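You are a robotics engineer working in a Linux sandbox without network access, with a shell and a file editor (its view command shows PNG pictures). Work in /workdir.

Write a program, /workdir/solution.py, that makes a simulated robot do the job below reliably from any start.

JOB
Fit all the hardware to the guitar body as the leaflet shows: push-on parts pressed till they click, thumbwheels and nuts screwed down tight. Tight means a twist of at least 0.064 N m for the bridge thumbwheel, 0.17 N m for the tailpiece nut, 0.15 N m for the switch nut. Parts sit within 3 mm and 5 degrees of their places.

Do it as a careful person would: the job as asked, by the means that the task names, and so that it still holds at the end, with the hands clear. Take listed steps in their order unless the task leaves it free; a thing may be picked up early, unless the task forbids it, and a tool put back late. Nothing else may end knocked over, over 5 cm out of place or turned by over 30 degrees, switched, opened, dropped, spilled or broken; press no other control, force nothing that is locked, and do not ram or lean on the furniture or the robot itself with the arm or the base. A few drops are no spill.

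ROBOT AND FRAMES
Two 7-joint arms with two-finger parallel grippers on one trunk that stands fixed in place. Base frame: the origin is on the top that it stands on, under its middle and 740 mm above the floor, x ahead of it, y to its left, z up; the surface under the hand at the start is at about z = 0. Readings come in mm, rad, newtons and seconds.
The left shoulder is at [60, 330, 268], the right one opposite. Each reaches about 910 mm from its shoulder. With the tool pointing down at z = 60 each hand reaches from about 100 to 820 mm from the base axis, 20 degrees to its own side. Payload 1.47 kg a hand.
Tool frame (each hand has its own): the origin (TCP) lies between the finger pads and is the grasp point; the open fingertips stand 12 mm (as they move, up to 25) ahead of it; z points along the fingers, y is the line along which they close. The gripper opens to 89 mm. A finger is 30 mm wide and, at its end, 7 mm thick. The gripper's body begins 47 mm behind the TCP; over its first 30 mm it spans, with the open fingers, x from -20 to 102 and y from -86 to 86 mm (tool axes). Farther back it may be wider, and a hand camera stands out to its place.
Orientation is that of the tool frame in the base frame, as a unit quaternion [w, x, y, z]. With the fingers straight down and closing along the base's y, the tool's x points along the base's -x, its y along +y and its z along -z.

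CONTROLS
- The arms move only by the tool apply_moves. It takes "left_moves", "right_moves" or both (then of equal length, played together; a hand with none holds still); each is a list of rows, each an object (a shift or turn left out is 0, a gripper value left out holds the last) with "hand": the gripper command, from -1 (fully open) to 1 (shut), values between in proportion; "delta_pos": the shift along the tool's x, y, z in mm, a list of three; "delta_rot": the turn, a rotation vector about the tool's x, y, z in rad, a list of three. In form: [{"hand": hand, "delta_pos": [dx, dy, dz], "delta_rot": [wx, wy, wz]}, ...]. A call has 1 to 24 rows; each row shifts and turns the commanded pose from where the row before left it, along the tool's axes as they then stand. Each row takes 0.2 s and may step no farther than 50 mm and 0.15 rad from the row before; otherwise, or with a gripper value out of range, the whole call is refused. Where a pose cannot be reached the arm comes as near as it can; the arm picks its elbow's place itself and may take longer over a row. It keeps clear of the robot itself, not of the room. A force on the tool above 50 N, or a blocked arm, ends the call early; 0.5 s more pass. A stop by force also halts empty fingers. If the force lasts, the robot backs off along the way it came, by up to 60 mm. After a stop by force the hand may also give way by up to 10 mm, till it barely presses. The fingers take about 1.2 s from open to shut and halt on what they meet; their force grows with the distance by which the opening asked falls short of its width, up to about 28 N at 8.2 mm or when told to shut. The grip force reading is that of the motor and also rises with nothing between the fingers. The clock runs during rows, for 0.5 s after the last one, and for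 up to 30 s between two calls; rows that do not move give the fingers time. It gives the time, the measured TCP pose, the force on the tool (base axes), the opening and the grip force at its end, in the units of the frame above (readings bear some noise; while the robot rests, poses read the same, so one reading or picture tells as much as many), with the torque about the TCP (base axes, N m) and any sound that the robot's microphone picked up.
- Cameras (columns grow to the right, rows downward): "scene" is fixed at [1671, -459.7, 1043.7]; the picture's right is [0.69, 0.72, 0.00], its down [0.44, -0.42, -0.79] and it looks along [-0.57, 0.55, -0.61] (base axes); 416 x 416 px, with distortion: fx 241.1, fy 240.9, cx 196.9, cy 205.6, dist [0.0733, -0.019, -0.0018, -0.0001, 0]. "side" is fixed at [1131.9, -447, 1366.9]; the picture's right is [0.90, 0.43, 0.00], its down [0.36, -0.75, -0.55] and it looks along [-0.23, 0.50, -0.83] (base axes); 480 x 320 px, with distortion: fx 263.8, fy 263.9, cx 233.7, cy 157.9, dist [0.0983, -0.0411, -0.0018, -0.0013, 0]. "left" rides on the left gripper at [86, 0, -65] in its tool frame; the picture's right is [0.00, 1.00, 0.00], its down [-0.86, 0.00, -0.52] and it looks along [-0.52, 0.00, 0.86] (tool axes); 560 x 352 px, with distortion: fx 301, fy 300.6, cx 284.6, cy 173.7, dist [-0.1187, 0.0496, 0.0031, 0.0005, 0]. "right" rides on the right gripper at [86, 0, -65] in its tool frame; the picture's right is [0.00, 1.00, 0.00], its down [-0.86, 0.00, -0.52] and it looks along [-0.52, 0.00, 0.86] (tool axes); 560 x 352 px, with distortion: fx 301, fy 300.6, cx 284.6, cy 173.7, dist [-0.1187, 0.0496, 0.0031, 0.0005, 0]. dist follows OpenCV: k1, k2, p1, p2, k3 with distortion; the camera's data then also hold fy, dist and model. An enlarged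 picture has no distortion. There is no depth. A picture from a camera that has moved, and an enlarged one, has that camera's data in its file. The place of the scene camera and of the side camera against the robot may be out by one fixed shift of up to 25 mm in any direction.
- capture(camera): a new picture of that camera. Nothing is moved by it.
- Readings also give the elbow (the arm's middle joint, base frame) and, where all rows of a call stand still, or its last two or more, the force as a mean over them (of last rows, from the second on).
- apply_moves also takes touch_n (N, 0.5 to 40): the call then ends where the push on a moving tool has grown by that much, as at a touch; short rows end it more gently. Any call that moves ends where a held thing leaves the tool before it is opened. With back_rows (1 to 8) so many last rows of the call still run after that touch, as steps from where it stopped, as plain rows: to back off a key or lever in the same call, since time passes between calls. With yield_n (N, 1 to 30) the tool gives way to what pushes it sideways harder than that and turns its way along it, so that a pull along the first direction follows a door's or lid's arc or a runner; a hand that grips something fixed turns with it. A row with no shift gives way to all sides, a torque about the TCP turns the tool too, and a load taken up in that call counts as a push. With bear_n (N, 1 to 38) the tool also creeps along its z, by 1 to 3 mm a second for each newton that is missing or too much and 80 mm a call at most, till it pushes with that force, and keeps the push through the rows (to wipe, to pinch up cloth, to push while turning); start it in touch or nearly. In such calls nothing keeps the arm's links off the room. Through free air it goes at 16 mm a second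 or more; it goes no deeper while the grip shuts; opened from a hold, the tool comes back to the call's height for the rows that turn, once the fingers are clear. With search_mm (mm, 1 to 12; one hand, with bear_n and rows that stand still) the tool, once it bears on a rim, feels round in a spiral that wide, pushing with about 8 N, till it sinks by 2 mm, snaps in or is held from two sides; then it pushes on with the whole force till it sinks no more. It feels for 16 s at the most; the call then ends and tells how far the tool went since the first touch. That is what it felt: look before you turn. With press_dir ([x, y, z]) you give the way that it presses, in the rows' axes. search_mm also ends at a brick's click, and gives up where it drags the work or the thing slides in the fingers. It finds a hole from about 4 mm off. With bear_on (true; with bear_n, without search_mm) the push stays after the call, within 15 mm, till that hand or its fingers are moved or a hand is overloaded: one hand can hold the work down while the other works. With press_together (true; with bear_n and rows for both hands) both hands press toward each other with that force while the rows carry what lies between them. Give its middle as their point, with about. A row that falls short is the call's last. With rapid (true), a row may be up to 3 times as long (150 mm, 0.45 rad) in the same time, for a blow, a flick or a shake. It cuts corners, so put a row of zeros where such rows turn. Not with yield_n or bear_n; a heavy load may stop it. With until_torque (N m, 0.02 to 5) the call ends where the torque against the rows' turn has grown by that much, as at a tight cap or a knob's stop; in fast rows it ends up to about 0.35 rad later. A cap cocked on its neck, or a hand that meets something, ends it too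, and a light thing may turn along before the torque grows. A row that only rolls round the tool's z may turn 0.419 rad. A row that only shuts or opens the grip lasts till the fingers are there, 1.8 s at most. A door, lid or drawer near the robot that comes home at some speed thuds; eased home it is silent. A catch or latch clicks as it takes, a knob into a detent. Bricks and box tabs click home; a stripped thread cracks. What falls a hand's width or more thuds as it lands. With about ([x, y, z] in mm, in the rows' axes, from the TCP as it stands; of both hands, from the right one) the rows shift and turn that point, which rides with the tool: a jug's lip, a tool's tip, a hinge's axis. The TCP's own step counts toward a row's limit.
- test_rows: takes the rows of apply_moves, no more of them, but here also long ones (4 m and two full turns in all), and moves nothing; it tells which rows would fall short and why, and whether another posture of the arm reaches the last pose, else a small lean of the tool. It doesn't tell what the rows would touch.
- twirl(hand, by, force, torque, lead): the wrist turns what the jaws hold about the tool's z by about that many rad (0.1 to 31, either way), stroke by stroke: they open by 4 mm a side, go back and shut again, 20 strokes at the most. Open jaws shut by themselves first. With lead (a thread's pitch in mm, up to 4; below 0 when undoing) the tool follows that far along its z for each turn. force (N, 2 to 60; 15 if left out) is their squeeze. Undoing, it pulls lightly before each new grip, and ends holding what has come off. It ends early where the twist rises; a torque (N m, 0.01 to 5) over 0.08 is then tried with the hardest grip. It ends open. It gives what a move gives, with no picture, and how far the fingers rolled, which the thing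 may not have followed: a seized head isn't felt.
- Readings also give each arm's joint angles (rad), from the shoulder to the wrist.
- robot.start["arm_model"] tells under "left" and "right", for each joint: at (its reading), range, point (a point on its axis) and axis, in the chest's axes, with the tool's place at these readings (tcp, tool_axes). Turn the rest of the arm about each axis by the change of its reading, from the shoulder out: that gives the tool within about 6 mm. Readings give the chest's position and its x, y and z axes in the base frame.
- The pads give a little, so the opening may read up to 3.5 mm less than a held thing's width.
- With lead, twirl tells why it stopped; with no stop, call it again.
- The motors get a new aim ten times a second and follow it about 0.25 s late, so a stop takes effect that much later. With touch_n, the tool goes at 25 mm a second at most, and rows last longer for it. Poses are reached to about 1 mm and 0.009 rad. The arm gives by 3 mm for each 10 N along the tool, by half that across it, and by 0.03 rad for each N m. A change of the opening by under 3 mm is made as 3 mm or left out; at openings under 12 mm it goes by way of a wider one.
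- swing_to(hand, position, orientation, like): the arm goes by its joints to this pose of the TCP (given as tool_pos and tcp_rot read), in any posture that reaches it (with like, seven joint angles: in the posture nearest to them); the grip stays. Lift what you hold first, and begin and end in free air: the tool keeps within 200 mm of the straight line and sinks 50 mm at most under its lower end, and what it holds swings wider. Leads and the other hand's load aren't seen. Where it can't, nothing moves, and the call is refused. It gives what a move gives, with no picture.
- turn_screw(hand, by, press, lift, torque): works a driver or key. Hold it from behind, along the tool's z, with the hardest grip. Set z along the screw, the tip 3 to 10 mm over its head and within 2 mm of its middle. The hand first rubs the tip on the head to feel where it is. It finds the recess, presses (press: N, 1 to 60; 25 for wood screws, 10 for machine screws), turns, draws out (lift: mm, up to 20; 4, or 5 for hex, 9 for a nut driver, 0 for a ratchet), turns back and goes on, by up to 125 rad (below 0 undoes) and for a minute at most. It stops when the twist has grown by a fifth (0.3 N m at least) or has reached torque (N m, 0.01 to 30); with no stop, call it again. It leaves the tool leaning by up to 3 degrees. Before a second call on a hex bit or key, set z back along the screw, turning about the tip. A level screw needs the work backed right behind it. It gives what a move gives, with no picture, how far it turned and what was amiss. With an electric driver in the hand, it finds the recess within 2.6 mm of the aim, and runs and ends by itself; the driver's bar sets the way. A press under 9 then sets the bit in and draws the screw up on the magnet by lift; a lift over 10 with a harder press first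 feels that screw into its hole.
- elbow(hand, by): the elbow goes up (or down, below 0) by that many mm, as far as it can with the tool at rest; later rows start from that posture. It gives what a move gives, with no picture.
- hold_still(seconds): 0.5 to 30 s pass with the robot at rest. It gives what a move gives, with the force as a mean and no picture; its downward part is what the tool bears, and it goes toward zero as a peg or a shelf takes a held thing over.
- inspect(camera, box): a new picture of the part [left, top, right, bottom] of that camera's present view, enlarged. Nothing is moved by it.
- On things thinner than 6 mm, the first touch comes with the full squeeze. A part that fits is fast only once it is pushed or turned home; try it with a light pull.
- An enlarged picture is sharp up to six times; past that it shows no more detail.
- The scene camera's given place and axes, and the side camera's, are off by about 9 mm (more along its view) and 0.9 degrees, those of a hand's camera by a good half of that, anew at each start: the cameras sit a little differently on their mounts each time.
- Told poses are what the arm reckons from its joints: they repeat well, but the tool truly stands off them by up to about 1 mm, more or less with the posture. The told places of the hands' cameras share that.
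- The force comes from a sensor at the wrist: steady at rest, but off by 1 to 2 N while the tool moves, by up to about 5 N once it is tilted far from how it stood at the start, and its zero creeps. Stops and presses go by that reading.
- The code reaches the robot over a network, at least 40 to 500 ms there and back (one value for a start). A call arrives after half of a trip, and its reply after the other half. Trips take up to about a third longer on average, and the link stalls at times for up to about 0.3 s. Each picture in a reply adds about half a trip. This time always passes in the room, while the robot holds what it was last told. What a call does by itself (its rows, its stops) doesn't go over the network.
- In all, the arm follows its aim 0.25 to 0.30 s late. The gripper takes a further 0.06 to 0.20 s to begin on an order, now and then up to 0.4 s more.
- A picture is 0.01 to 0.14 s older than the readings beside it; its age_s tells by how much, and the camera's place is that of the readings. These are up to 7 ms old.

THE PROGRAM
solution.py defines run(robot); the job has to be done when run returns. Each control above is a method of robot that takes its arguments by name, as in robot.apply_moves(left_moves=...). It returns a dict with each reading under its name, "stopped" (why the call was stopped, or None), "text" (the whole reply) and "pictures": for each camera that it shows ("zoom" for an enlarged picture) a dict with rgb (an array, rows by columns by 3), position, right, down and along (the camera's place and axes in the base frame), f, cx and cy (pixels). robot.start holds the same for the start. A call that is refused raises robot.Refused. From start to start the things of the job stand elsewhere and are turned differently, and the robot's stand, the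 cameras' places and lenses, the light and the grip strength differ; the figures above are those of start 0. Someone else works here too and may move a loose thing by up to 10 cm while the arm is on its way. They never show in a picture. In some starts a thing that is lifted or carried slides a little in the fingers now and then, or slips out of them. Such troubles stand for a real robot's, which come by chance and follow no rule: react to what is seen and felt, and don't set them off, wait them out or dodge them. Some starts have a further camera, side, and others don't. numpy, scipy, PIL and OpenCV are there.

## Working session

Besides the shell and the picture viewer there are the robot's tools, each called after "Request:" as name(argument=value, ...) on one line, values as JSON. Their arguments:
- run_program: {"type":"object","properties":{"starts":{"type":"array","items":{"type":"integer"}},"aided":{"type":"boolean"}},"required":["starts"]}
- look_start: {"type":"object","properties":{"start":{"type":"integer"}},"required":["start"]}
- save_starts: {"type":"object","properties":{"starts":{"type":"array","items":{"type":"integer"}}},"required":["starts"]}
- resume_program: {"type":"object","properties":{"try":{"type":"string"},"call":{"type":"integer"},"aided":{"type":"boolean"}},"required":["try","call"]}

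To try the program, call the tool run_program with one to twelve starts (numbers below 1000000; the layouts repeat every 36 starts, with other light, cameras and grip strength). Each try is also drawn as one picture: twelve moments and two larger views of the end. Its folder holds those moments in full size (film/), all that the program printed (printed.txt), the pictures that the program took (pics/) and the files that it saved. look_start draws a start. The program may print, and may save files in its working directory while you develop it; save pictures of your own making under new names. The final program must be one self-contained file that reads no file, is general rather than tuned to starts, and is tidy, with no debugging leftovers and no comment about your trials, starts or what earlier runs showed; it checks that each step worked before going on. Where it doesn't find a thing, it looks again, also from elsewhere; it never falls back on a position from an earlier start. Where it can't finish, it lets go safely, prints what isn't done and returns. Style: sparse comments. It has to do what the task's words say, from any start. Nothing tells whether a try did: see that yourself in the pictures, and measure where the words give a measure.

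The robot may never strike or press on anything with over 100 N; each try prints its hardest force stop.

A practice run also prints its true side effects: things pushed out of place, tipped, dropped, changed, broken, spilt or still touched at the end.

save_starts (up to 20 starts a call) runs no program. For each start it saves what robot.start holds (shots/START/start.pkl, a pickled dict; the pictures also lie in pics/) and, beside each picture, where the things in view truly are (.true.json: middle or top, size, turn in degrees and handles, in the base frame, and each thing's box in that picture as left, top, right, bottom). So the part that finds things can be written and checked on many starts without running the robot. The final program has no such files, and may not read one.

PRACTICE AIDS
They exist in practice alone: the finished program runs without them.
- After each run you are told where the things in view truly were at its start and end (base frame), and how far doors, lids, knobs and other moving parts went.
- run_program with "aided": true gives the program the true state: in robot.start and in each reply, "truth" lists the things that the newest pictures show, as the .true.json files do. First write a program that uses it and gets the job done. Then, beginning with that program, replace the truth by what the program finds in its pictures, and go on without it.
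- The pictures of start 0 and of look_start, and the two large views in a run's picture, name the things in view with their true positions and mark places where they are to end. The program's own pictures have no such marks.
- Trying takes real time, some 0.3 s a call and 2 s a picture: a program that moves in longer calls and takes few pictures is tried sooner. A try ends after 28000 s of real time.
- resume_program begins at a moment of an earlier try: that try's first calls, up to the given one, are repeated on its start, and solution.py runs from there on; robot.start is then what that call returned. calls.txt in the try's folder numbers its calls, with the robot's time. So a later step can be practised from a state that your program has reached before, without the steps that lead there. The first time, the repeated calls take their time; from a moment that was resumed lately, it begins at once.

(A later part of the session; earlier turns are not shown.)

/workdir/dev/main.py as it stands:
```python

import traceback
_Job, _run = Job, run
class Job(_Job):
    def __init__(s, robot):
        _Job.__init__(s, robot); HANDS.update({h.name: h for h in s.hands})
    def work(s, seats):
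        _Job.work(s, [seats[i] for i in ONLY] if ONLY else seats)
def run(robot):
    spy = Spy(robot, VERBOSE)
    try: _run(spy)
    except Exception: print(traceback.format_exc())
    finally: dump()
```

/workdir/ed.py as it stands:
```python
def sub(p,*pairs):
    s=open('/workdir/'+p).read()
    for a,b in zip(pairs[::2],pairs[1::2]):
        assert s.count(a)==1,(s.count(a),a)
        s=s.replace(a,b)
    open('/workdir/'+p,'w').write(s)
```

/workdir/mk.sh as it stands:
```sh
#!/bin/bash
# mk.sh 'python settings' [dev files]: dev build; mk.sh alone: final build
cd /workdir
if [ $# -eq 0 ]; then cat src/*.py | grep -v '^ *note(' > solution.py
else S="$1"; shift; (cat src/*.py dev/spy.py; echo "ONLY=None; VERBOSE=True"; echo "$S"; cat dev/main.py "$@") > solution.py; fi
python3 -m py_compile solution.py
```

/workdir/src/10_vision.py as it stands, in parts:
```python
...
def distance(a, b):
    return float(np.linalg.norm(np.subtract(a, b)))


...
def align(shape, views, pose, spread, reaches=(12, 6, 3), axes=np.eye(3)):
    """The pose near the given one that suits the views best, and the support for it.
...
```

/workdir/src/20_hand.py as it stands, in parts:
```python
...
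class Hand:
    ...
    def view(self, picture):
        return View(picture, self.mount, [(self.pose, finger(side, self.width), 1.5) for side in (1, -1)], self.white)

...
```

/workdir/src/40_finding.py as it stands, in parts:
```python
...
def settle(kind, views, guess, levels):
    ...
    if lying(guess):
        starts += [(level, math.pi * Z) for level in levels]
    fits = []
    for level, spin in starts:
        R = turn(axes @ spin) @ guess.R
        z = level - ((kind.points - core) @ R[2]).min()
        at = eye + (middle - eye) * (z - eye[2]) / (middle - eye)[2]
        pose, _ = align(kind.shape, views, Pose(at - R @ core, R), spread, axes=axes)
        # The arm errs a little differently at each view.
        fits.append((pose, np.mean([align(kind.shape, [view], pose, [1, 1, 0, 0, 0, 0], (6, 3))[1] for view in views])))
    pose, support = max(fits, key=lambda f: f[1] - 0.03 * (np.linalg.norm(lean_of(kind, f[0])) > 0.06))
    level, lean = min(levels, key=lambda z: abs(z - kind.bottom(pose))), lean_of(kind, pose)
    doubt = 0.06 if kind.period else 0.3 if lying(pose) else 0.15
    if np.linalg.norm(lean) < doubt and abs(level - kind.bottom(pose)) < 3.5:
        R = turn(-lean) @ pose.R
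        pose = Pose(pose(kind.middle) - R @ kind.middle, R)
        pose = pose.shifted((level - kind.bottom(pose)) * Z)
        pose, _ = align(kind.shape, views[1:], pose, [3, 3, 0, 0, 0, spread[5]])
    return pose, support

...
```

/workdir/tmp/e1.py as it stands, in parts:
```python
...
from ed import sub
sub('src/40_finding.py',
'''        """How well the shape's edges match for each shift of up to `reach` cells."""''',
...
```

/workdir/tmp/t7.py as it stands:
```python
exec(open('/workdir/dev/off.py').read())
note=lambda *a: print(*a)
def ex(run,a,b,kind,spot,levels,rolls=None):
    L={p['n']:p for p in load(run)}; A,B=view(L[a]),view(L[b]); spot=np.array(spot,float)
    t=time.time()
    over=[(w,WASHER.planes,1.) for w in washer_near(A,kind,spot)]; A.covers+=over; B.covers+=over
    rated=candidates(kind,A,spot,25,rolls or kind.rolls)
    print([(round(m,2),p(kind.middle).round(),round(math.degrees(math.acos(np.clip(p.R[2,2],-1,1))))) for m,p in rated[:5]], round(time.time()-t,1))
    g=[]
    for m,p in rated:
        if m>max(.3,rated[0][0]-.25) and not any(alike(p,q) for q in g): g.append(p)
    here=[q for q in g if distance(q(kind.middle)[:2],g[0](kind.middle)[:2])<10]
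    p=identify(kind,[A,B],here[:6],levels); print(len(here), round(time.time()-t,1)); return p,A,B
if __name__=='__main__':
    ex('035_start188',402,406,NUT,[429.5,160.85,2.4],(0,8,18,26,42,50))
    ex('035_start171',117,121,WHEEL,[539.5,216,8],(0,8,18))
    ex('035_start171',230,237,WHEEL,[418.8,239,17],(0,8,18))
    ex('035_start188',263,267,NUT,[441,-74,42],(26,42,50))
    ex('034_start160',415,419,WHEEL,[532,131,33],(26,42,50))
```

```bash
cd /workdir; cat src/20_hand.py src/30_models.py src/90_run.py
```

```text
# ---------------------------------------------------------------- hands

DOWN = np.diag([-1., 1., -1.])
CAMERA = Pose([86, 0, -65], np.array([[0, 1, 0], [-.8565, 0, -.5162], [-.5162, 0, .8565]]).T)
BULK = np.array([[x, y, z] for x, y, z in ((-20, 86, -47), (60, 86, -47), (115, 25, -70), (0, 60, -250), (-50, 0, -250))
                 for y in (y, -y)])
GIVE = np.array([[0.45, 0, 0.25], [0, 0.4, 0], [0.25, 0, 0.77]])  # mm / N: outward, across, up
WRIST, REACH, CRUISE = -247 * Z, 595, 165


class Trouble(Exception):
    pass


def down(yaw, pitch=0.):
    """Fingers down, the camera on the side opposite to `yaw`; `pitch` raises the camera."""
    return turn(yaw * Z) @ turn(pitch * Y) @ DOWN


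def plumb(pose):
    """Fingers down, closing along the same line as at that pose."""
    return down(heading(pose.R[:, 1]) - math.pi / 2)


def tip_depth(width):
    """How far the fingertips stand ahead of the TCP at this opening."""
    return float(np.interp(width, [0, 12, 24, 35, 45, 56, 67, 78, 89],
                           [24, 24.6, 24.7, 24.2, 23.3, 21.6, 19.1, 16, 12]))


def finger_ends(width):
    """The edges of the pads and shells at the ends of both fingers, in the tool's frame."""
    end = tip_depth(width)
    layers = [(oblong(29, 100, 2.4, (0, end - 50.7)), (0, 2)), (oblong(31, 100, 2.2, (0, end - 50)), (2, 7))]
    return Shape([np.array([[x, side * (width / 2 + y), z] for x, z in outline for y in span])
                  for side in (1, -1) for outline, span in layers], step=0.7, keep=lambda p: p[2] > end - 14)


@functools.lru_cache
def finger(side, width):
    """The faces of a body round one whole finger, in the tool's frame."""
    return faces([[x, side * (width / 2 + y), tip_depth(width) - back] for x in (15.5, -15.5)
                  for y, back in ((0, 0), (7, 0), (14, 12), (0, 70), (22, 70))])


class Hand:
    def __init__(self, robot, name):
        self.robot, self.name = robot, name
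        self.side = 1 if name == 'left' else -1
        self.model = {k: np.array(v) for k, v in robot.start['arm_model'][name].items()}
        self.chest = Pose(robot.start['chest position'], np.array(robot.start['chest axes']).T)
        self.shoulder = self.chest(self.model['point'][0])
        self.mount, self.white, self.heard = Pose(), np.ones(3), False
        self.load, self.held, self.span, self.zero = None, Pose(), 0., np.zeros(3)
        self.read(robot.start)
        self.lens = self.look()

    def read(self, reply):
        w, x, y, z = reply[self.name + '_tcp_rot']
        self.pose = Pose(reply[self.name + '_tool_pos'], Rotation.from_quat([x, y, z, w]).as_matrix())
        self.force, self.moment = np.array(reply[self.name + '_wrist_force']), np.array(reply[self.name + '_moment'])
        self.joints = np.array(reply[self.name + '_joint angles'])
        self.width = reply[self.name + '_grip_width']
        self.heard |= 'snap' in reply['text'] or 'click' in reply['text']
        return reply['stopped']

    def azimuth(self, point):
        return heading(np.subtract(point, self.shoulder))

    def roll(self, pose):
        """The wrist's angle from the middle of its range, for a tool that points roughly down."""
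        return wrap(heading(pose.R[:, 0] + np.cross(Z, pose.R[:, 1])) - self.azimuth(pose.p))

    def stretch(self, pose):
        """The distance from the shoulder to the wrist joint."""
        d = (pose(WRIST) - self.shoulder) @ pose.R
        return math.hypot(d[2], math.hypot(d[0], d[1]) - 76)

    def reaches(self, point, spare=0):
        return self.stretch(Pose([*point[:2], 90], DOWN)) < REACH - spare

    def strain(self, pose):
        """How awkward the pose is for the wrist and the elbow, and how near to the leaflet's stand."""
        roll = abs(self.roll(pose))
        x, y, z = pose(BULK).T
        stand = np.minimum(345 - 0.36 * z - x, 280 - np.abs(y + 20)).clip(0).max()
        stand += max(0, math.hypot(*pose.R[:2, 2]) - 0.5) * max(0, 510 - pose(WRIST)[0])  # a low forearm
        return 0.05 * roll ** 2 + 30 * max(0, roll - 2.6) + max(0, self.stretch(pose) - REACH) / 10 + stand / 20

    def eased(self, pose):
        """The pose, drawn toward the shoulder as far as a bent elbow needs."""
        while self.stretch(pose) > REACH:
            pose = pose.shifted(5 * unit(self.shoulder - pose(WRIST)))
        return pose

    def posture(self, pose):
        """Joint angles that reach the pose with the elbow up, and by how many mm they miss it."""
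        m = self.model

        def error(q):
            tool = Pose(m['tcp'], m['tool_axes'].T)
            for i in reversed(range(7)):
                R = turn(unit(m['axis'][i]) * (q[i] - m['at'][i]))
                tool = Pose(m['point'][i] - R @ m['point'][i], R) @ tool
            tool = self.chest @ tool
            return np.r_[tool.p - pose.p, 200 * turn_vector(tool.R @ pose.R.T), 3 * q[2], q[4]]

        low, high = m['range'].T + [[0.1], [-0.1]]
        best = min((least_squares(error, [-self.azimuth(pose.p), 0, 0, 1.8, 0, 1.3, q], bounds=(low, high), max_nfev=40)
                    for q in (-2, 0, 2)), key=lambda s: s.cost)
        return best.x.tolist(), np.linalg.norm(best.fun[:6])

    def rows(self, rows, **options):
        return self.read(self.robot.apply_moves(**{self.name + '_moves': rows}, **options))

    def go(self, *poses, step=40., **options):
        """Straight through the poses; returns why it stopped short, if it did."""
        rows, last = [], self.pose
        for pose in poses:
            spin = turn_vector(last.R.T @ pose.R)
            n = max(1, math.ceil(distance(pose.p, last.p) / step), math.ceil(np.linalg.norm(spin) / 0.145))
            for i in range(n):
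                shift = (pose.p - last.p) @ last.R @ turn(spin * i / n) / n
                rows.append({'delta_pos': shift.tolist(), 'delta_rot': (spin / n).tolist()})
            last = pose
        for i in range(0, len(rows), 24):
            stopped = self.rows(rows[i:i + 24], **options)
            if stopped:
                return stopped

    def rise(self, by):
        goal = self.pose.shifted(by * Z)
        if self.go(goal) and not self.load:
            self.go(goal)

    def glide(self, goal):
        """Straight to the pose, with the wrist turning the way that keeps it within its range."""
        start = self.pose
        spin = self.roll(goal) + self.azimuth(goal.p) - self.roll(start) - self.azimuth(start.p)
        lean = turn_vector(turn(-spin * Z) @ goal.R @ start.R.T)
        n = max(1, math.ceil(distance(goal.p, start.p) / 39), math.ceil(math.hypot(spin, np.linalg.norm(lean)) / 0.135))
        stopped = self.go(*(Pose(start.p + s * (goal.p - start.p), turn(s * spin * Z) @ turn(s * lean) @ start.R)
                            for s in np.arange(1, n + 1) / n))
        if stopped or apart(self.pose, goal) > 12:
            raise Trouble(f'the {self.name} hand was stopped on its way ({stopped})')

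    def feel(self, goal, step=1.5):
        """Gently to the pose, or as far as a touch; returns whether it touched."""
        self.zero = self.force
        return self.go(goal, step=step, touch_n=4)

    def bear(self, force):
        """Pushes straight down with that force: the arm gives sideways too, and would drag the work."""
        axes = turn(self.azimuth(self.pose.p) * Z)
        for _ in range(4):
            excess = self.force - self.zero - force * Z
            if np.linalg.norm(excess) < 2:
                return
            shift = 0.85 * axes @ GIVE @ axes.T @ excess
            n = math.ceil(np.linalg.norm(shift) / 3)
            self.rows([{'delta_pos': (shift @ self.pose.R / n).tolist()}] * n + [{}])

    def contact(self):
        """Where a fingertip stands on something, from the moment that a push gives."""
        self.bear(0)
        force, moment, tip = self.force, self.moment, self.pose.R[:, 2] * tip_depth(self.width)
        point = self.pose.p + tip
        self.bear(8)
        force, moment = self.force - force, 1000 * (self.moment - moment)
        self.bear(0)
        point += np.cross(Z, moment - np.cross(tip, force)) / max(force[2], 3)
        note('contact', point, self.pose.inverse()(point), force)
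        return point

    def travel(self, goal):
        """Up, across by the joints, and down."""
        if distance(self.pose.p[:2], goal.p[:2]) > 60 or apart(Pose(goal.p, self.pose.R), goal) > 40:
            if self.pose.p[2] < CRUISE - 5:
                self.rise(CRUISE - self.pose.p[2])
            self.swing(Pose([*goal.p[:2], max(goal.p[2], CRUISE)], goal.R))
        if apart(self.pose, goal) > 2:
            self.go(goal)
        if apart(self.pose, goal) > 5:
            raise Trouble(f'the {self.name} hand was stopped on its way')

    def swing(self, goal):
        x, y, z, w = Rotation.from_matrix(goal.R).as_quat().tolist()
        try:
            self.read(self.robot.swing_to(hand=self.name, position=goal.p.tolist(), orientation=[w, x, y, z],
                                          like=self.posture(goal)[0]))
        except self.robot.Refused:
            raise Trouble(f'the {self.name} hand finds no way to {goal.p.round()}')

    def open_to(self, width):
        self.rows([{'hand': float(np.clip(1 - width / 44.5, -1, 1))}])

    def shut(self):
        self.rows([{'hand': 1.}])

    def view(self, picture):
        return View(picture, self.mount, [(self.pose, finger(side, self.width), 1.5) for side in (1, -1)], self.white)

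    def look(self):
        return self.view(self.robot.capture(camera=self.name)['pictures'][self.name])

    def zoom(self, points, margin=6.):
        """An enlarged picture of the points, with that many mm of room around them."""
        lens = self.lens
        lens.camera = self.pose @ CAMERA @ self.mount
        points = np.reshape(points, (-1, 3))
        uv = lens.project(points)
        low, high = uv.min(0), uv.max(0)
        scale = lens.scale(points.mean(0))
        half = (high - low) / 2 + margin * scale
        half = np.clip((half / lens.size).max(), scale / 8, None).clip(1 / 12, 0.49) * lens.size
        centre = np.clip((low + high) / 2, half, lens.size - half)
        box = np.r_[centre - half, centre + half].round().astype(int).tolist()
        return self.view(self.robot.inspect(camera=self.name, box=box)['pictures']['zoom'])

    def park(self):
        spot = Pose([380, 430 * self.side, 260], down(math.pi + 0.3 * self.side))
        if apart(self.pose, spot) > 20:
            self.travel(spot)

    def facing(self, point, R, away):
        """The tool's pose that has the point in the middle of the picture, that far away."""
        return self.eased(Pose(point - R @ CAMERA([0, -0.1 * away, away]), R))


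def apart(a, b):
    return distance(a.p, b.p) + 100 * np.linalg.norm(turn_vector(a.R.T @ b.R))


# ---------------------------------------------------------------- the guitar and its hardware (mm)

TOP = 42.
BODY = curve([176, 35.3, 164.4, 37.1, 157.9, 43.3, 159.4, 51.3, 166.4, 59.2, 184.4, 66, 200.5, 75, 208.7, 83.4,
              207, 93.3, 196.6, 105.7, 180.1, 116.2, 159.1, 124.5, 136.4, 127.2, 110, 125.1, 83.6, 119.2, 60.5, 111.5,
              37.4, 109.1, 17.6, 111.2, -2.2, 117.5, -22.1, 127.9, -45, 139.3, -71.5, 147.6, -101.2, 151.7,
              -129.1, 147.2, -151.8, 137.1, -171.6, 120.3, -188.2, 95.9, -200.3, 68.1, -206.8, 36.8, -209.3, 3.7,
              -210.1, -32.7, -205.9, -64.1, -197.6, -90.7, -183.3, -116.2, -161.9, -136.7, -138.3, -150.2,
              -114.4, -153.8, -88, -150.1, -65.2, -142.4, -45.8, -131.4, -25.7, -120.2, -2.2, -113.2, 20.9, -111.6,
              44, -113.6, 66.9, -118.7, 93.4, -122.8, 119.9, -122.4, 142.8, -119.3, 156.9, -113, 165, -104.7,
              166.7, -95.4, 160.1, -88.1, 147.9, -76.5, 137.9, -66.7, 133.6, -58.4, 136.4, -49.1, 143, -40.8,
              151.2, -36.7, 162.8, -35.5, 176, -35.7], 420, closed=False)
PLATE = curve([-43.9, 20.7, -49.9, 20, -54.7, 16.4, -59, 12.7, -59.7, 7.4, -57.4, 1.2, -52.6, -3.7, -47.6, -6.3,
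               -29.5, -12.9, -9, -19.5, 10.4, -25.1, 26.2, -29.5, 39.8, -31.9, 51.6, -32.3, 64, -31.3, 72.9, -28.8,
               76.9, -25.3, 79, -19.7, 78.8, -14.1, 76.1, -6.3, 70.4, 2.8, 62.8, 11.9, 57, 16.7, 50.1, 19.5,
               42.1, 20.7], 80, closed=False)
CAVITIES, POTS = (-26, 68), ((-158, -82), (-132, -121), (-100, -87), (-72, -122))
SWITCH = (128, 90)
GUITAR = Shape(
    [lathe((2.35, 43), (2.35, 61.7), (1.45, 63.1), at=(-76, v)) for v in (37, -37)]
    + [lathe((2.9, 43), (2.9, 63.5), (1.8, 65.2), at=(-124, v)) for v in (41, -41)]
    + [lathe((3, 44), (3, 54.3), (2, 55.8), at=pot) for pot in POTS]
    + [lathe((2.5, 50), (2.5, 55.6), (1.6, 57), at=(u, -78)) for u in (12, 92)]
    + [lathe((5.5, 44), (5.5, 52), at=SWITCH), lathe((3.6, 52), (3.6, 58), at=SWITCH),
       lathe((2, 58), (2, 68.8), (1.27, 70), at=SWITCH)],
    [raised(oblong(w, h, at=(u, 0)), z) for u in CAVITIES for w, h, z in ((40.5, 72, 41.55), (6.8, 20.8, 26.4))]
    + [raised(circle(1.85, (u, v), 8), 26.4) for u in (120, 162) for v in (18, -18)],
    [raised(BODY, 40.73)], step=2.)


def bulk():
    """Points all over the guitar's top, its sides and its posts."""
    grid = np.mgrid[-210:210:4., -155:155:4.].reshape(2, -1).T
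    top = [(u, v) for u, v in grid if cv2.pointPolygonTest(BODY.astype(np.float32), (u, v), False) > 0
           and all(abs(u - cavity) > 20 or abs(v) > 36 for cavity in CAVITIES) and (u < 105 or abs(v) > 28)]
    return np.r_[raised(top, TOP - 3), prism(BODY, 10, 25), GUITAR.P[GUITAR.P[:, 2] > TOP]]


SOLID = bulk()


def bores(r, height, *places):
    """The two mouths of holes that go right through."""
    return [raised(circle(r, (x, 0))[::way], z) for x in places for z, way in ((height, 1), (0, -1))]


def row(length, y, z):
    return np.array([[x, y, z] for x in np.linspace(-length / 2, length / 2, 9)])


class Kind:
    """A sort of part. Its frame has the origin under its middle, z up and x along its length.

    The fingers close across `width` with their tips at the height `hold`; `skin` is where its colour shows.
    It is looked for rolled about its x by up to `roll` degrees."""

    def __init__(self, name, colour, solids, loops, skin, width, hold, period=0., roll=90):
        self.name, self.colour, self.skin, self.width, self.hold, self.period = name, colour, skin, width, hold, period
        self.rolls = range(0, roll + 1, 30)
        self.shape = Shape(solids, loops, step=2. if period else 1.)
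        self.points = np.concatenate(solids)
        self.planes = faces(self.points)
        self.base, self.height = solids[0][:, 2].max(), self.points[:, 2].max()
        self.radius = np.linalg.norm(self.points[:, :2], axis=1).max()
        self.middle = self.height / 2 * Z

    def resting(self, roll):
        """Its pose on a level top when rolled about its x."""
        R = turn(roll * X)
        return Pose([0, -(R @ self.middle)[1], -(self.points @ R[2]).min()], R)

    def bottom(self, pose):
        return pose(self.points)[:, 2].min()

    def likeness(self, views, pose):
        """How well the colour at that place suits it, from 0 to 1."""
        def seen_in(view):
            r, g, b = view.colours(pose(self.skin)).T + 4
            tint = np.array([np.median(r + g + b) / 3 / view.grey, np.percentile(g / r, 25), np.median((g - b) / r)])
            return math.exp(-(((tint - tint.clip(*np.transpose(self.colour))) / [0.15, 0.07, 0.08]) ** 2).sum())

        if self.colour is CHROME and pose.R[2, 2] < 0:  # its flat underside mirrors whatever is above
            return 1.
        # Glare spoils single views of metal and of black, and makes them look like cream or orange.
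        return (np.mean if self.colour in (CREAM, ORANGE) else max)([seen_in(view) for view in views])


def rim(r, z):
    return raised(circle(r + 0.01), z + 0.01)


def knob(name, colour):
    body = lathe((10.95, 0), (11, 15.1), (10.85, 15.5), (10.5, 15.8), (7.4, 17.5), (3.9, 18.6), (0.3, 19))
    return Kind(name, colour, [body], [rim(3.3, 0)[::-1]], np.r_[rim(7.5, 13), rim(4, 15)], 22.7, 3.6, roll=180)


def pickup(name, colour):
    bobbins = [prism(oblong(70, 18.7, 9.35, (0, y)), 21, 27.3) for y in (9.5, -9.5)]
    poles = [raised(circle(2.55, (x, y), 8), 27.4) for x in range(-25, 26, 10) for y in (9.45, -9.45)]
    return Kind(name, colour, [prism(oblong(68, 36), 0, 21)] + bobbins, poles,
                np.concatenate([row(50, y, 27) for y in (-15.5, -3.5, 3.5, 15.5)]), 38.1, 18, math.pi, 180)


# Colours, as bounds on the lightness against the surroundings, on green / red and on (green - blue) / red.
BLACK, DARK = [(0, .45), (.65, 9), (-9, .25)], [(0, 1.), (.65, 9), (-9, .13)]
CREAM, CHROME = [(1.2, 9), (.8, 9), (-9, .25)], [(.6, 9), (.75, 9), (-9, .15)]
BRASS, ORANGE = [(.5, 9), (.68, 1.4), (-9, 9)], [(.3, 9), (.42, .62), (.3, 9)]
RED, MAROON, ANY = [(0, 9), (0, .4), (-9, .2)], [(0, 9), (0, .75), (-9, .12)], [(-9, 9)] * 3

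WHEEL = Kind('thumbwheel', BRASS, [lathe((11.1, 0), (10.75, 7.5))], bores(2.8, 7.5, 0), rim(7, 7.4), 22.5, 2)
NUT = Kind('tailpiece nut', CHROME, [lathe((11.05, 0), (11.2, 9.9), (9, 13.1), (4.6, 15.2), (0.3, 16))],
           [rim(9, 13.1), rim(3.3, 0)[::-1]], np.r_[rim(7, 13), rim(4, 14)], 22.7, 2.5, roll=180)
COLLAR = Kind('switch nut', DARK, [lathe((12.15, 0), (12.2, 7.9))], bores(6.05, 7.9, 0), rim(9, 7.8), 24.3, 2.3)
WASHER = Kind('switch washer', CREAM, [lathe((17.4, 0), (17.4, 2))], bores(6.1, 2, 0), rim(13, 2), 34.8, -3, roll=60)
TIP = Kind('switch tip', RED, [lathe((5.3, 0), (6.2, 2.7), (6.2, 15.2), (4.45, 19.1), (0.3, 19.4))],
           [rim(2.4, 0)[::-1]], np.r_[rim(2.5, 7), rim(2.5, 13)], 12.2, 8, roll=180)
HOLDER = Kind('holder', DARK, [lathe((9.9, 0), (9.9, 4.3))], bores(6.5, 4.3, 0), rim(8.2, 4), 20, 1)
TAILPIECE = Kind('tailpiece', DARK, [prism(oblong(103.1, 18.4, 8.8), 0, 13.3)], bores(4.1, 13.3, -41, 41),
                 row(64, 0, 12), 18.7, 3.6, math.pi)
SADDLES = [prism(oblong(8.5, 6.5, at=(x, 0)), 10.2, 14.6) for x in np.linspace(-26, 26, 6)]
BRIDGE = Kind('bridge', ANY, [prism(oblong(89.3, 13.6, 5.3), 0, 10.2)] + SADDLES,
              bores(3.1, 10.2, -37, 37) + [raised(oblong(61, 9.3), 10.21)], row(60, 0, 6), 13.9, 3, math.pi)
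RING = Kind('pickup ring', CREAM, [prism(oblong(91.7, 49.9, 3.3), 0, 7.75)],
            [raised(oblong(71.4, 39.5), 7.75), raised(oblong(71.4, 39.5)[::-1], 0)],
            raised(oblong(82, 44.7, 4), 7.5), 49.9, 2, math.pi, 30)
GUARD = Kind('pickguard', MAROON, [prism(PLATE, 0, 3.7)], bores(3.15, 3.7, -40, 40),
             np.r_[row(90, 10, 3), row(60, -6, 3) + 20 * X], 53, -5, 2 * math.pi, 30)
BLACK_KNOB, ORANGE_KNOB = knob('black knob', BLACK), knob('orange knob', ORANGE)
BLACK_PICKUP, CREAM_PICKUP = PICKUPS = pickup('black pickup', DARK), pickup('cream pickup', CREAM)
LOOKALIKES = ((WHEEL, NUT, COLLAR, BLACK_KNOB, ORANGE_KNOB, HOLDER), (TAILPIECE, BRIDGE), PICKUPS)
LARGE = (TAILPIECE, BRIDGE, RING, GUARD, *PICKUPS)


class Seat:
    """A part's place on the guitar, and the heights of its underside where it meets its post,
    where it comes to rest on it and where it is home."""

    def __init__(self, kind, at, meets, rests, home, torque=0., clicks=False):
        self.kind, self.torque, self.clicks = kind, torque, clicks
        self.meets, self.rests, self.home = meets, rests, home
        self.pose = flat(*at, home, math.pi / 2 if kind.period == math.pi else 0)


LEAFLET = ([Seat(WHEEL, (-76, v), 63.1, 45.7, 42.6, torque=0.09) for v in (37, -37)]
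           + [Seat(TAILPIECE, (-124, 0), 65.2, 42.4, 42.4)]
           + [Seat(NUT, (-124, v), 65.2, 60.3, 55.5, torque=0.22) for v in (41, -41)]
           + [Seat(BRIDGE, (-76, 0), 63.1, 51.2, 51.2)]
           + [Seat(kind, (u, 0), TOP, 27.5, 26.3, clicks=True)
              for kind, u in zip((CREAM_PICKUP, BLACK_PICKUP), CAVITIES)]
           + [Seat(RING, (u, 0), 53.6, 43.3, 41.9, clicks=True) for u in CAVITIES]
           + [Seat(GUARD, (52, -78), 57, 52, 50, clicks=True), Seat(WASHER, SWITCH, 70, 53, 42.2),
              Seat(COLLAR, SWITCH, 70, 50.4, 44.3, torque=0.2), Seat(TIP, SWITCH, 70, 67, 60.3, clicks=True)]
           + [Seat(kind, pot, 55.8, 47, 44.6, clicks=True)
              for kind, pot in zip([BLACK_KNOB] * 2 + [ORANGE_KNOB] * 2, POTS)])


def run(robot):
    job = Job(robot)
    try:
        job.work(LEAFLET)
    except (Lost, Trouble, robot.Refused) as trouble:
        print(f'Stopping: {trouble}.')
        job.recover()
    for hand in job.hands:
        hand.park()
    left = job.doubts + [f'{seat.kind.name} not fitted' for seat in LEAFLET if seat not in job.fitted]
    print('Not done: ' + '; '.join(left) + '.' if left else 'All the hardware is fitted.')
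```

```bash
cd /workdir; export OMP_NUM_THREADS=1; python3 - <<'E'
from ed import sub
sub('src/40_finding.py', """        # The arm errs a little differently at each view.
        fits.append((pose, np.mean([align(kind.shape, [view], pose, [1, 1, 0, 0, 0, 0], (6, 3))[1] for view in views])))
""", """        # The arm errs a little differently at each view.
        (other, support), (pose, more) = (align(kind.shape, [view], pose, [2, 2, 0, 0, 0, 0]) for view in views)
        fits.append((pose, (support + more) / 2 - 0.015 * distance(other.p, pose.p)))
""")
E
./mk.sh ''; python3 tmp/t7.py
```

```text
[(0.71, array([434., 162.,  12.]), 137), (0.69, array([433., 162.,  12.]), 138), (0.6, array([436., 151.,   3.]), 139), (0.57, array([435., 156.,  -8.]), 180), (0.56, array([435., 158.,  11.]), 137)] 0.2
identify tailpiece nut 0.63 [0.34 0.42 0.45 0.25 0.31] [434.73 164.4    7.07] tilt 2.41
5 1.3
[(0.76, array([540., 217.,  13.]), 12), (0.76, array([539., 216.,  13.]), 0), (0.7, array([539., 216.,  16.]), 14), (0.43, array([540., 217.,  13.]), 51), (0.42, array([541., 218.,  17.]), 45)] 0.1
identify thumbwheel 0.67 [0.23 0.18 0.39 0.55 0.15] [539.03 218.48  11.75] tilt 0.0
3 0.4
[(0.66, array([401., 253.,  41.]), 91), (0.66, array([422., 232.,  43.]), 92), (0.63, array([416., 241.,  17.]), 84), (0.6, array([402., 254.,  27.]), 92), (0.56, array([417., 241.,  19.]), 95)] 0.1
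identify thumbwheel 0.55 [0.33 0.28 0.27 0.18 0.36] [406.97 247.28  29.1 ] tilt 1.57
3 0.5
[(0.87, array([441., -74.,  50.]), 0), (0.74, array([441., -74.,  50.]), 180), (0.73, array([441., -74.,  45.]), 172), (0.68, array([440., -76.,  35.]), 130), (0.67, array([440., -72.,  38.]), 127)] 0.2
identify tailpiece nut 0.82 [0.57 0.48 0.36 0.36 0.49] [440.53 -74.07  50.  ] tilt 0.0
10 0.9
[(0.88, array([531., 133.,  45.]), 89), (0.79, array([530., 133.,  45.]), 90), (0.62, array([540., 134.,  40.]), 93), (0.6, array([548., 137.,  41.]), 91), (0.55, array([540., 134.,  39.]), 88)] 0.1
identify thumbwheel 0.68 [0.45 0.39 0.28 0.38 0.35] [530.3  133.22  37.09] tilt 1.57
2 0.5
```

```bash
cd /workdir; cat dev/spy.py; ./mk.sh 'LATE=0; ONLY=[0,10]' dev/drop.py
```

```text
# ---- dev logging
import pickle, re
np.set_printoptions(precision=2, suppress=True, linewidth=200)
LOG = []
TAG = ['']
HANDS = {}
class Spy:
    def __init__(s, robot, verbose=True):
        CLOCK[0] = s
        s.robot, s.start, s.Refused, s.n, s.last, s.verbose = robot, robot.start, robot.Refused, 0, robot.start, verbose
    def __getattr__(s, name):
        f = getattr(s.robot, name)
        def call(**kw):
            r = f(**kw); s.n += 1
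            if name in ('capture', 'inspect'):
                h = kw['camera']; p = dict(r['pictures'][h if name == 'capture' else 'zoom'])
                p['rgb'] = cv2.imencode('.jpg', p['rgb'], [1, 95])[1]
                p.update(n=s.n, hand=h, tag=TAG[0], truth=r.get('truth'), **{k: s.last.get(h + '_' + k) for k in ('tool_pos', 'tcp_rot', 'grip_width', 'joint angles')})
                if h in HANDS: p.update(mount=(HANDS[h].mount.p, HANDS[h].mount.R), white=HANDS[h].white)
                LOG.append(p)
            elif name != 'test_rows':
                s.last = r
                h = kw.get('hand') or ('left' if 'left_moves' in kw else 'right')
                opts = {k: v for k, v in kw.items() if not k.endswith('_moves') and k not in ('like', 'orientation', 'hand')}
                extra = [l for l in r['text'].split('\n') if l.strip() and not re.match(r'(time|left_|right_|chest|left joints|right joints|stopped|strokes)', l)]
                if s.verbose: print(f"  #{s.n} t={r['time']:.0f} {name} {h[0]} {opts or ''} p={r[h+'_tool_pos']} F={r[h+'_wrist_force']} Mz={r[h+'_moment'][2]} w={r[h+'_grip_width']} g={r[h+'_grasp_force']} e={r[h+'_elbow'][2]:.0f}/{r[h+'_joint angles'][2]:.1f} {'STOP:'+re.sub(r'stopped in |[(].*?hand[)]: |; the commanded.*', '', r['stopped']).replace('the force on the tool changed by as much as was asked','touch') if r['stopped'] else ''} {extra or ''}")
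            return r
        return call
def dump(): pickle.dump(LOG, open('log.pkl', 'wb'))
CLOCK = [None]
def note(*a):
    TAG[0] = str(a[0])
    print(f'#{CLOCK[0].n}', *a)
import builtins
_OUT = []
def print(*a):
    with open('out.txt', 'a') as f: builtins.print(*a, file=f)
    if a and isinstance(a[0], str) and a[0].startswith(('Trying', 'Stopping', 'Not done', 'All the', 'Traceback')): builtins.print(*a)
```

Request:
run_program(starts=[207,209])

```text
start 207: the program ran to its end; ended at 422 s after 197 calls; force stops 0; side effects: none; picture: runs/036_start207/film.png
truly, at the start (base frame, mm): guitar body middle [530.0, -66.0, 35.0], turned 93.0 degrees; saddle bridge middle [400.0, 254.0, 16.0], turned 47.0 degrees; tailpiece middle [438.0, 327.0, 15.0], turned 90.0 degrees; switch washer middle [520.0, 205.0, 19.0], turned 90.0 degrees; black pickup middle [647.0, -359.0, 22.0], turned 15.0 degrees; pickup ring middle [542.0, -356.0, 12.0], turned 3.0 degrees; cream pickup middle [620.0, -465.0, 22.0], turned 80.0 degrees; pickup ring middle [489.0, -512.0, 11.0], turned -79.0 degrees; bridge thumbwheel middle [520.0, 265.0, 12.0], turned 90.0 degrees; tailpiece nut middle [464.0, 205.0, 16.0], turned 90.0 degrees; bridge thumbwheel middle [538.0, 216.0, 12.0], turned -119.0 degrees; tailpiece nut middle [476.0, 274.0, 16.0], turned 169.0 degrees; volume knob middle [636.0, 283.0, 17.0], turned -104.0 degrees; volume knob middle [523.0, 404.0, 9.0], turned -175.0 degrees; tone knob middle [414.0, 412.0, 9.0], turned -128.0 degrees; tone knob middle [577.0, 416.0, 9.0], turned 40.0 degrees
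truly, at the end (base frame, mm): guitar body middle [530.0, -66.0, 35.0], turned 93.0 degrees; saddle bridge middle [400.0, 254.0, 16.0], turned 47.0 degrees; tailpiece middle [438.0, 327.0, 15.0], turned 90.0 degrees; black pickup middle [648.0, -359.0, 22.0], turned 15.0 degrees; pickup ring middle [543.0, -356.0, 12.0], turned 3.0 degrees; cream pickup middle [620.0, -465.0, 22.0], turned 80.0 degrees; pickup ring middle [489.0, -512.0, 11.0], turned -80.0 degrees; pickguard middle [608.0, 1.0, 52.0], turned 94.0 degrees; pickup board middle [529.0, -416.0, 9.0], turned 88.0 degrees; fittings board middle [520.0, 265.0, 12.0], turned 90.0 degrees
[] []
All the hardware is fitted.

start 209: the program ran to its end; ended at 428 s after 207 calls; force stops 1, the hardest at 50 N; side effects: none; picture: runs/036_start209/film.png
truly, at the start (base frame, mm): guitar body middle [530.0, 26.0, 35.0], turned 88.0 degrees; saddle bridge middle [368.0, 321.0, 14.0], turned 55.0 degrees; tailpiece middle [438.0, 427.0, 15.0], turned 90.0 degrees; switch washer middle [520.0, 305.0, 19.0], turned 90.0 degrees; black pickup middle [614.0, -264.0, 22.0], turned 100.0 degrees; pickup ring middle [513.0, -271.0, 12.0], turned 91.0 degrees; cream pickup middle [620.0, -356.0, 22.0], turned 86.0 degrees; pickup ring middle [492.0, -411.0, 12.0], turned 33.0 degrees; bridge thumbwheel middle [520.0, 365.0, 12.0], turned 90.0 degrees; tailpiece nut middle [464.0, 305.0, 16.0], turned 90.0 degrees; bridge thumbwheel middle [520.0, 423.0, 12.0], turned 90.0 degrees; tailpiece nut middle [434.0, 379.0, 16.0], turned 166.0 degrees; volume knob middle [439.0, 507.0, 9.0], turned 8.0 degrees; volume knob middle [514.0, 502.0, 9.0], turned -122.0 degrees; tone knob middle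 [598.0, 496.0, 9.0], turned 140.0 degrees; tone knob middle [393.0, 497.0, 9.0], turned 27.0 degrees
truly, at the end (base frame, mm): guitar body middle [530.0, 25.0, 35.0], turned 88.0 degrees; saddle bridge middle [368.0, 321.0, 14.0], turned 55.0 degrees; tailpiece middle [438.0, 427.0, 15.0], turned 90.0 degrees; switch washer middle [520.0, 305.0, 19.0], turned 90.0 degrees; black pickup middle [615.0, -264.0, 22.0], turned 100.0 degrees; pickup ring middle [515.0, -270.0, 12.0], turned 91.0 degrees; cream pickup middle [621.0, -356.0, 22.0], turned 85.0 degrees; pickup ring middle [493.0, -411.0, 12.0], turned 32.0 degrees; switch nut middle [581.0, 314.0, 13.0], turned -57.0 degrees; pickguard middle [615.0, 84.0, 52.0], turned 88.0 degrees; fittings board middle [520.0, 365.0, 12.0], turned 90.0 degrees; pickup board middle [526.0, -316.0, 9.0], turned 94.0 degrees
[] []
All the hardware is fitted.
```

```bash
cd /workdir; cat nt.sh log.sh; for s in 207 209; do grep -v '^  #' runs/036_start$s/out.txt | cut -c1-200 | tail -60; grep STOP runs/036_start$s/out.txt | grep -v "touch\|twist\|left the tool"; done
```

```text
#!/bin/bash
# nt.sh RUN from to [grep -v pattern]: notes only
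awk -v a=$2 -v b=$3 '{ if (match($0,/#[0-9]+/)) n=substr($0,RSTART+1,RLENGTH-1)+0; if (n>=a && n<=b) print }' /workdir/runs/$1/out.txt | grep -v '^  #' | sed -E 's/array//g; s/ +/ /g; s/\[ /[/g' | grep -v "${4:-zzzz}" | cut -c1-140
#!/bin/bash
# log.sh RUN from to : calls and notes between call numbers
f=$(ls -d /workdir/runs/*$1* | head -1)/out.txt
awk -v a=$2 -v b=$3 '{ if (match($0,/#[0-9]+/)) n=substr($0,RSTART+1,RLENGTH-1)+0; if (n>=a && n<=b) print }' $f | sed -E "s/apply_moves /mv/; s/swing_to /sw/; s/\{'position[^}]*\}//; s/, 'press_dir[^]]*\]//; s/ t=[0-9]+//; s/ Mz=[-0-9.]+//; s/ g=0\.[0-9]//; s/ e=[-0-9./]+//; s/\{'touch_n': 4\}/T/; s/array//g; s/ +/ /g; s/, /,/g" | sed -E "s/\['stops so far[^]]*\]//" | cut -c1-200
#58 == thumbwheel [-76.   37.   42.6]
#58 lead thumbwheel [519.62 265.03  10.77] 0.83
#60 above [(0.98, array([520., 264.,  13.])), (0.98, array([520., 264.,  13.])), (0.98, array([520., 264.,  14.]))]
#60 grip own 0.0 crowd 0.02 clash 0.0 strain 0.01 roll 0.4
#64 identify thumbwheel 0.92 [0.19 0.2  0.41 0.41 0.15] [519.85 263.45  11.75] tilt 0.0
#64 grip own 0.0 crowd 0.07 clash 0.0 strain 0.04 roll -0.9
#72 DROPPED thumbwheel [503.8 -32.9 113.8]
#72 trouble the left hand was stopped on its way (forced drop)
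#78 above [(0.53, array([501., -15.,  55.])), (0.37, array([477., -18.,  48.])), (0.34, array([477., -18.,  52.]))]
#78 grip own 0.6 crowd 2.25 clash 0.0 strain 0.22 roll -2.11
#82 identify thumbwheel 0.37 [0.22 0.27 0.33 0.18 0.25] [501.64 -16.58  65.09] tilt 1.62
#82 grip own 0.6 crowd 3.5 clash 1.7 strain 0.04 roll 0.94
#87 identify thumbwheel 0.31 [0.21 0.21 0.25 0.14 0.21] [478.06 -17.27  37.08] tilt 1.57
#91 lead thumbwheel [508.95  56.1   14.83] 1.4
#93 above [(0.98, array([507.,  55.,  30.])), (0.98, array([507.,  55.,  30.])), (0.97, array([507.,  55.,  30.]))]
#93 grip own 0.6 crowd 4.63 clash 6.12 strain 0.0 roll -0.18
#97 identify thumbwheel 0.91 [0.32 0.18 0.3  0.3  0.39] [506.26  55.05  29.75] tilt 0.0
#97 grip own 0.6 crowd 4.61 clash 5.77 strain 0.0 roll -0.18
#104 contact [514.97  35.79  43.21] [-13.31  20.99  24.46] [ 0.3 -0.1  7.1]
#110 dragged [0.72 0.69 0.  ] [-2.3 -2.7  7.5]
#111 trouble something is in the way of the fingers at the thumbwheel
#116 above [(0.99, array([511.,  60.,  30.])), (0.98, array([511.,  60.,  30.])), (0.97, array([511.,  60.,  30.]))]
#116 grip own 0.6 crowd 2.99 clash 2.72 strain 0.0 roll 0.07
#120 identify thumbwheel 0.91 [0.37 0.17 0.27 0.31 0.26] [511.29  59.85  29.75] tilt 0.0
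#120 grip own 0.6 crowd 2.99 clash 2.75 strain 0.0 roll 0.07
#128 held [ 0.16  0.33 -0.35] -0.0 0.95 [ 0.57  0.33 -0.72] -0.0 0.96
#128 guitar [528.08 -65.25   0.18] 93.29 support 0.74
#131 probe [0. 0.] off [0.16 0.03] proud 0.2
#141 guitar [528.19 -65.35  -0.43] 93.45 support 0.81
#141 check proud [ 0.06 -0.01  1.27] support 0.67 colour 0.0
#141 RESULT thumbwheel ok 2 58 83
#141 == pickguard [ 52. -78.  50.]
#141 lead pickguard [ 418.09 -415.28   19.47] 0.88
#144 above [(0.9, array([ 419., -416.,   18.])), (0.9, array([ 419., -416.,   18.])), (0.9, array([ 419., -416.,   17.]))]
#144 grip own 0.0 crowd 0.88 clash 0.0 strain 0.14 roll 1.7
#148 identify pickguard 0.9 [] [ 418.48 -415.66   19.85] tilt 0.0
#148 grip own 0.0 crowd 0.92 clash 0.0 strain 0.14 roll 1.7
#156 DROPPED pickguard [605.5  17.2 109.1]
#156 trouble the right hand was stopped on its way (forced drop)
#161 above [(0.68, array([585., -15.,  51.])), (0.66, array([584., -16.,  44.])), (0.42, array([591.,   3.,  55.]))]
#161 grip own 0.4 crowd 1.72 clash 6.33 strain 1.88 roll 1.01
#165 identify pickguard 0.9 [] [583.72 -16.35  50.57] tilt 0.3
#165 grip own 1.0 crowd 1.17 clash 0.6 strain 0.22 roll -2.1
#173 held [-0.47 -1.43  0.01] -0.0 0.83 [-0.53 -1.45  0.12] -0.01 0.83
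#173 guitar [528.35 -65.37  -0.38] 93.42 support 0.88
#176 probe [-4.   -0.16] off [0.35 3.5 ] proud 4.1
#178 probe [0. 0.] off [-0.33  0.27] proud 0.6
#189 pressed 23 heard True proud 1.4
#195 guitar [527.42 -65.01  -0.  ] 93.37 support 0.88
#195 check proud [-0.23 -0.02 -0.27] support 0.83 colour 1.0
#195 RESULT pickguard ok 1 141 54
All the hardware is fitted.
#58 == thumbwheel [-76.   37.   42.6]
#58 lead thumbwheel [519.45 365.75   3.75] 0.9
#60 above [(0.98, array([521., 365.,  12.])), (0.98, array([521., 365.,  12.])), (0.98, array([521., 365.,  13.]))]
#60 grip own 0.0 crowd 0.03 clash 0.0 strain 0.0 roll 0.19
#64 identify thumbwheel 0.93 [0.18 0.2  0.43 0.43 0.15] [520.65 365.29  11.75] tilt 0.0
#64 grip own 0.0 crowd 0.02 clash 0.0 strain 0.0 roll 0.19
#72 DROPPED thumbwheel [494.7  27.7 115. ]
#72 trouble the left hand was stopped on its way (forced drop)
#76 above [(0.5, array([497.,  11.,  52.])), (0.46, array([503.,  16.,  52.])), (0.33, array([498.,  10.,  53.]))]
#76 grip own 0.6 crowd 2.4 clash 0.0 strain 0.31 roll 2.49
#80 identify thumbwheel 0.46 [0.12 0.23 0.22 0.12 0.28] [502.66  19.92  61.1 ] tilt 1.57
#84 lead thumbwheel [500.7  125.3   43.49] 1.33
#86 above [(0.97, array([501., 126.,  46.])), (0.97, array([501., 126.,  46.])), (0.97, array([501., 126.,  47.]))]
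#86 grip own 0.6 crowd 1.73 clash 0.0 strain 0.03 roll 0.76
#90 identify thumbwheel 0.86 [0.37 0.16 0.39 0.43 0.16] [500.88 125.32  45.75] tilt 0.0
#90 grip own 0.0 crowd 2.35 clash 0.0 strain 0.0 roll 0.04
#98 held [-0.07 -0.92  0.06] 0.0 0.92 [-0.18 -0.91  0.17] -0.0 0.93
#98 guitar [527.87  26.24  -0.47] 88.18 support 0.8
#101 probe [0. 0.] off [-0.14 -0.46] proud 0.6
#111 guitar [529.08  26.24  -0.54] 88.21 support 0.8
#111 check proud [-0.05 -0.04  0.6 ] support 0.61 colour 0.0
#111 RESULT thumbwheel ok 1 58 53
#111 == pickguard [ 52. -78.  50.]
#111 lead pickguard [ 415.76 -326.22   15.53] 0.85
#114 above [(0.9, array([ 416., -326.,   18.])), (0.9, array([ 416., -326.,   18.])), (0.9, array([ 416., -326.,   18.]))]
#114 grip own 0.0 crowd 0.91 clash 0.0 strain 0.12 roll 1.55
#118 identify pickguard 0.9 [] [ 415.29 -326.71   19.85] tilt 0.0
#118 grip own 0.0 crowd 0.89 clash 0.0 strain 0.12 roll 1.55
#126 DROPPED pickguard [600.   66.5 108.8]
#126 trouble the right hand was stopped on its way (forced drop)
#132 above [(0.13, array([569.,  26.,  57.])), (0.11, array([581.,  23.,  59.])), (0.1, array([574.,  29.,  66.]))]
#137 lead pickguard [538.86 -42.55  44.32] 1.36
#140 above [(0.69, array([538., -43.,  45.])), (0.69, array([538., -43.,  45.])), (0.68, array([538., -43.,  45.]))]
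#140 grip own 0.0 crowd 2.59 clash 1.98 strain 0.17 roll 1.83
#144 identify pickguard 0.86 [] [540.02 -41.56  43.85] tilt 0.0
#144 grip own 0.0 crowd 2.84 clash 2.29 strain 0.17 roll 1.83
#150 trouble the left hand was stopped on its way (stopped in row 2 (left hand): the held thing left the tool; the commanded pose is now the measured one)
#153 above [(0.75, array([540., -40.,  46.])), (0.73, array([540., -40.,  44.])), (0.26, array([523., -20.,  61.]))]
#153 grip own 1.4 crowd 2.87 clash 4.24 strain 0.1 roll -1.45
#157 identify pickguard 0.86 [] [538.7  -39.06  43.85] tilt 0.0
#157 grip own 0.8 crowd 2.49 clash 2.24 strain 0.14 roll 1.67
#163 trouble the left hand was stopped on its way (stopped in row 2 (left hand): the held thing left the tool; the commanded pose is now the measured one)
#166 above [(0.66, array([541., -39.,  46.])), (0.65, array([541., -40.,  45.])), (0.28, array([549., -16.,  53.]))]
#166 grip own 1.0 crowd 2.76 clash 3.9 strain 0.1 roll -1.44
#170 identify pickguard 0.87 [] [540.15 -38.56  43.85] tilt 0.0
#170 grip own 0.4 crowd 3.29 clash 2.47 strain 0.14 roll 1.68
#179 held [0.45 2.35 1.58] -0.0 0.92 [0.67 2.31 1.49] -0.0 0.92
#179 guitar [530.65  27.26   0.07] 88.25 support 0.87
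#182 probe [ 4.   -0.17] off [0.5  3.68] proud 3.0
#184 probe [0. 0.] off [-0.28 -0.19] proud -1.8
#199 pressed 33 heard True proud 0.5
#205 guitar [528.4   26.51  -0.54] 88.16 support 0.85
#205 check proud [-0.19 -0.02 -0.07] support 0.83 colour 1.0
#205 RESULT pickguard ok 3 111 94
All the hardware is fitted.
  #196 t=411 apply_moves l  p=[609.1, 77.2, 78.5] F=[0.1, -0.7, 0.0] Mz=-0.01 w=0.0 g=16.8 e=481/-0.1 STOP:row 4 the force on the tool passed its limit at 50 N (the readings are from after the stop) ['heard: snap', 'stops so far: 1, the hardest at 50 N']
```

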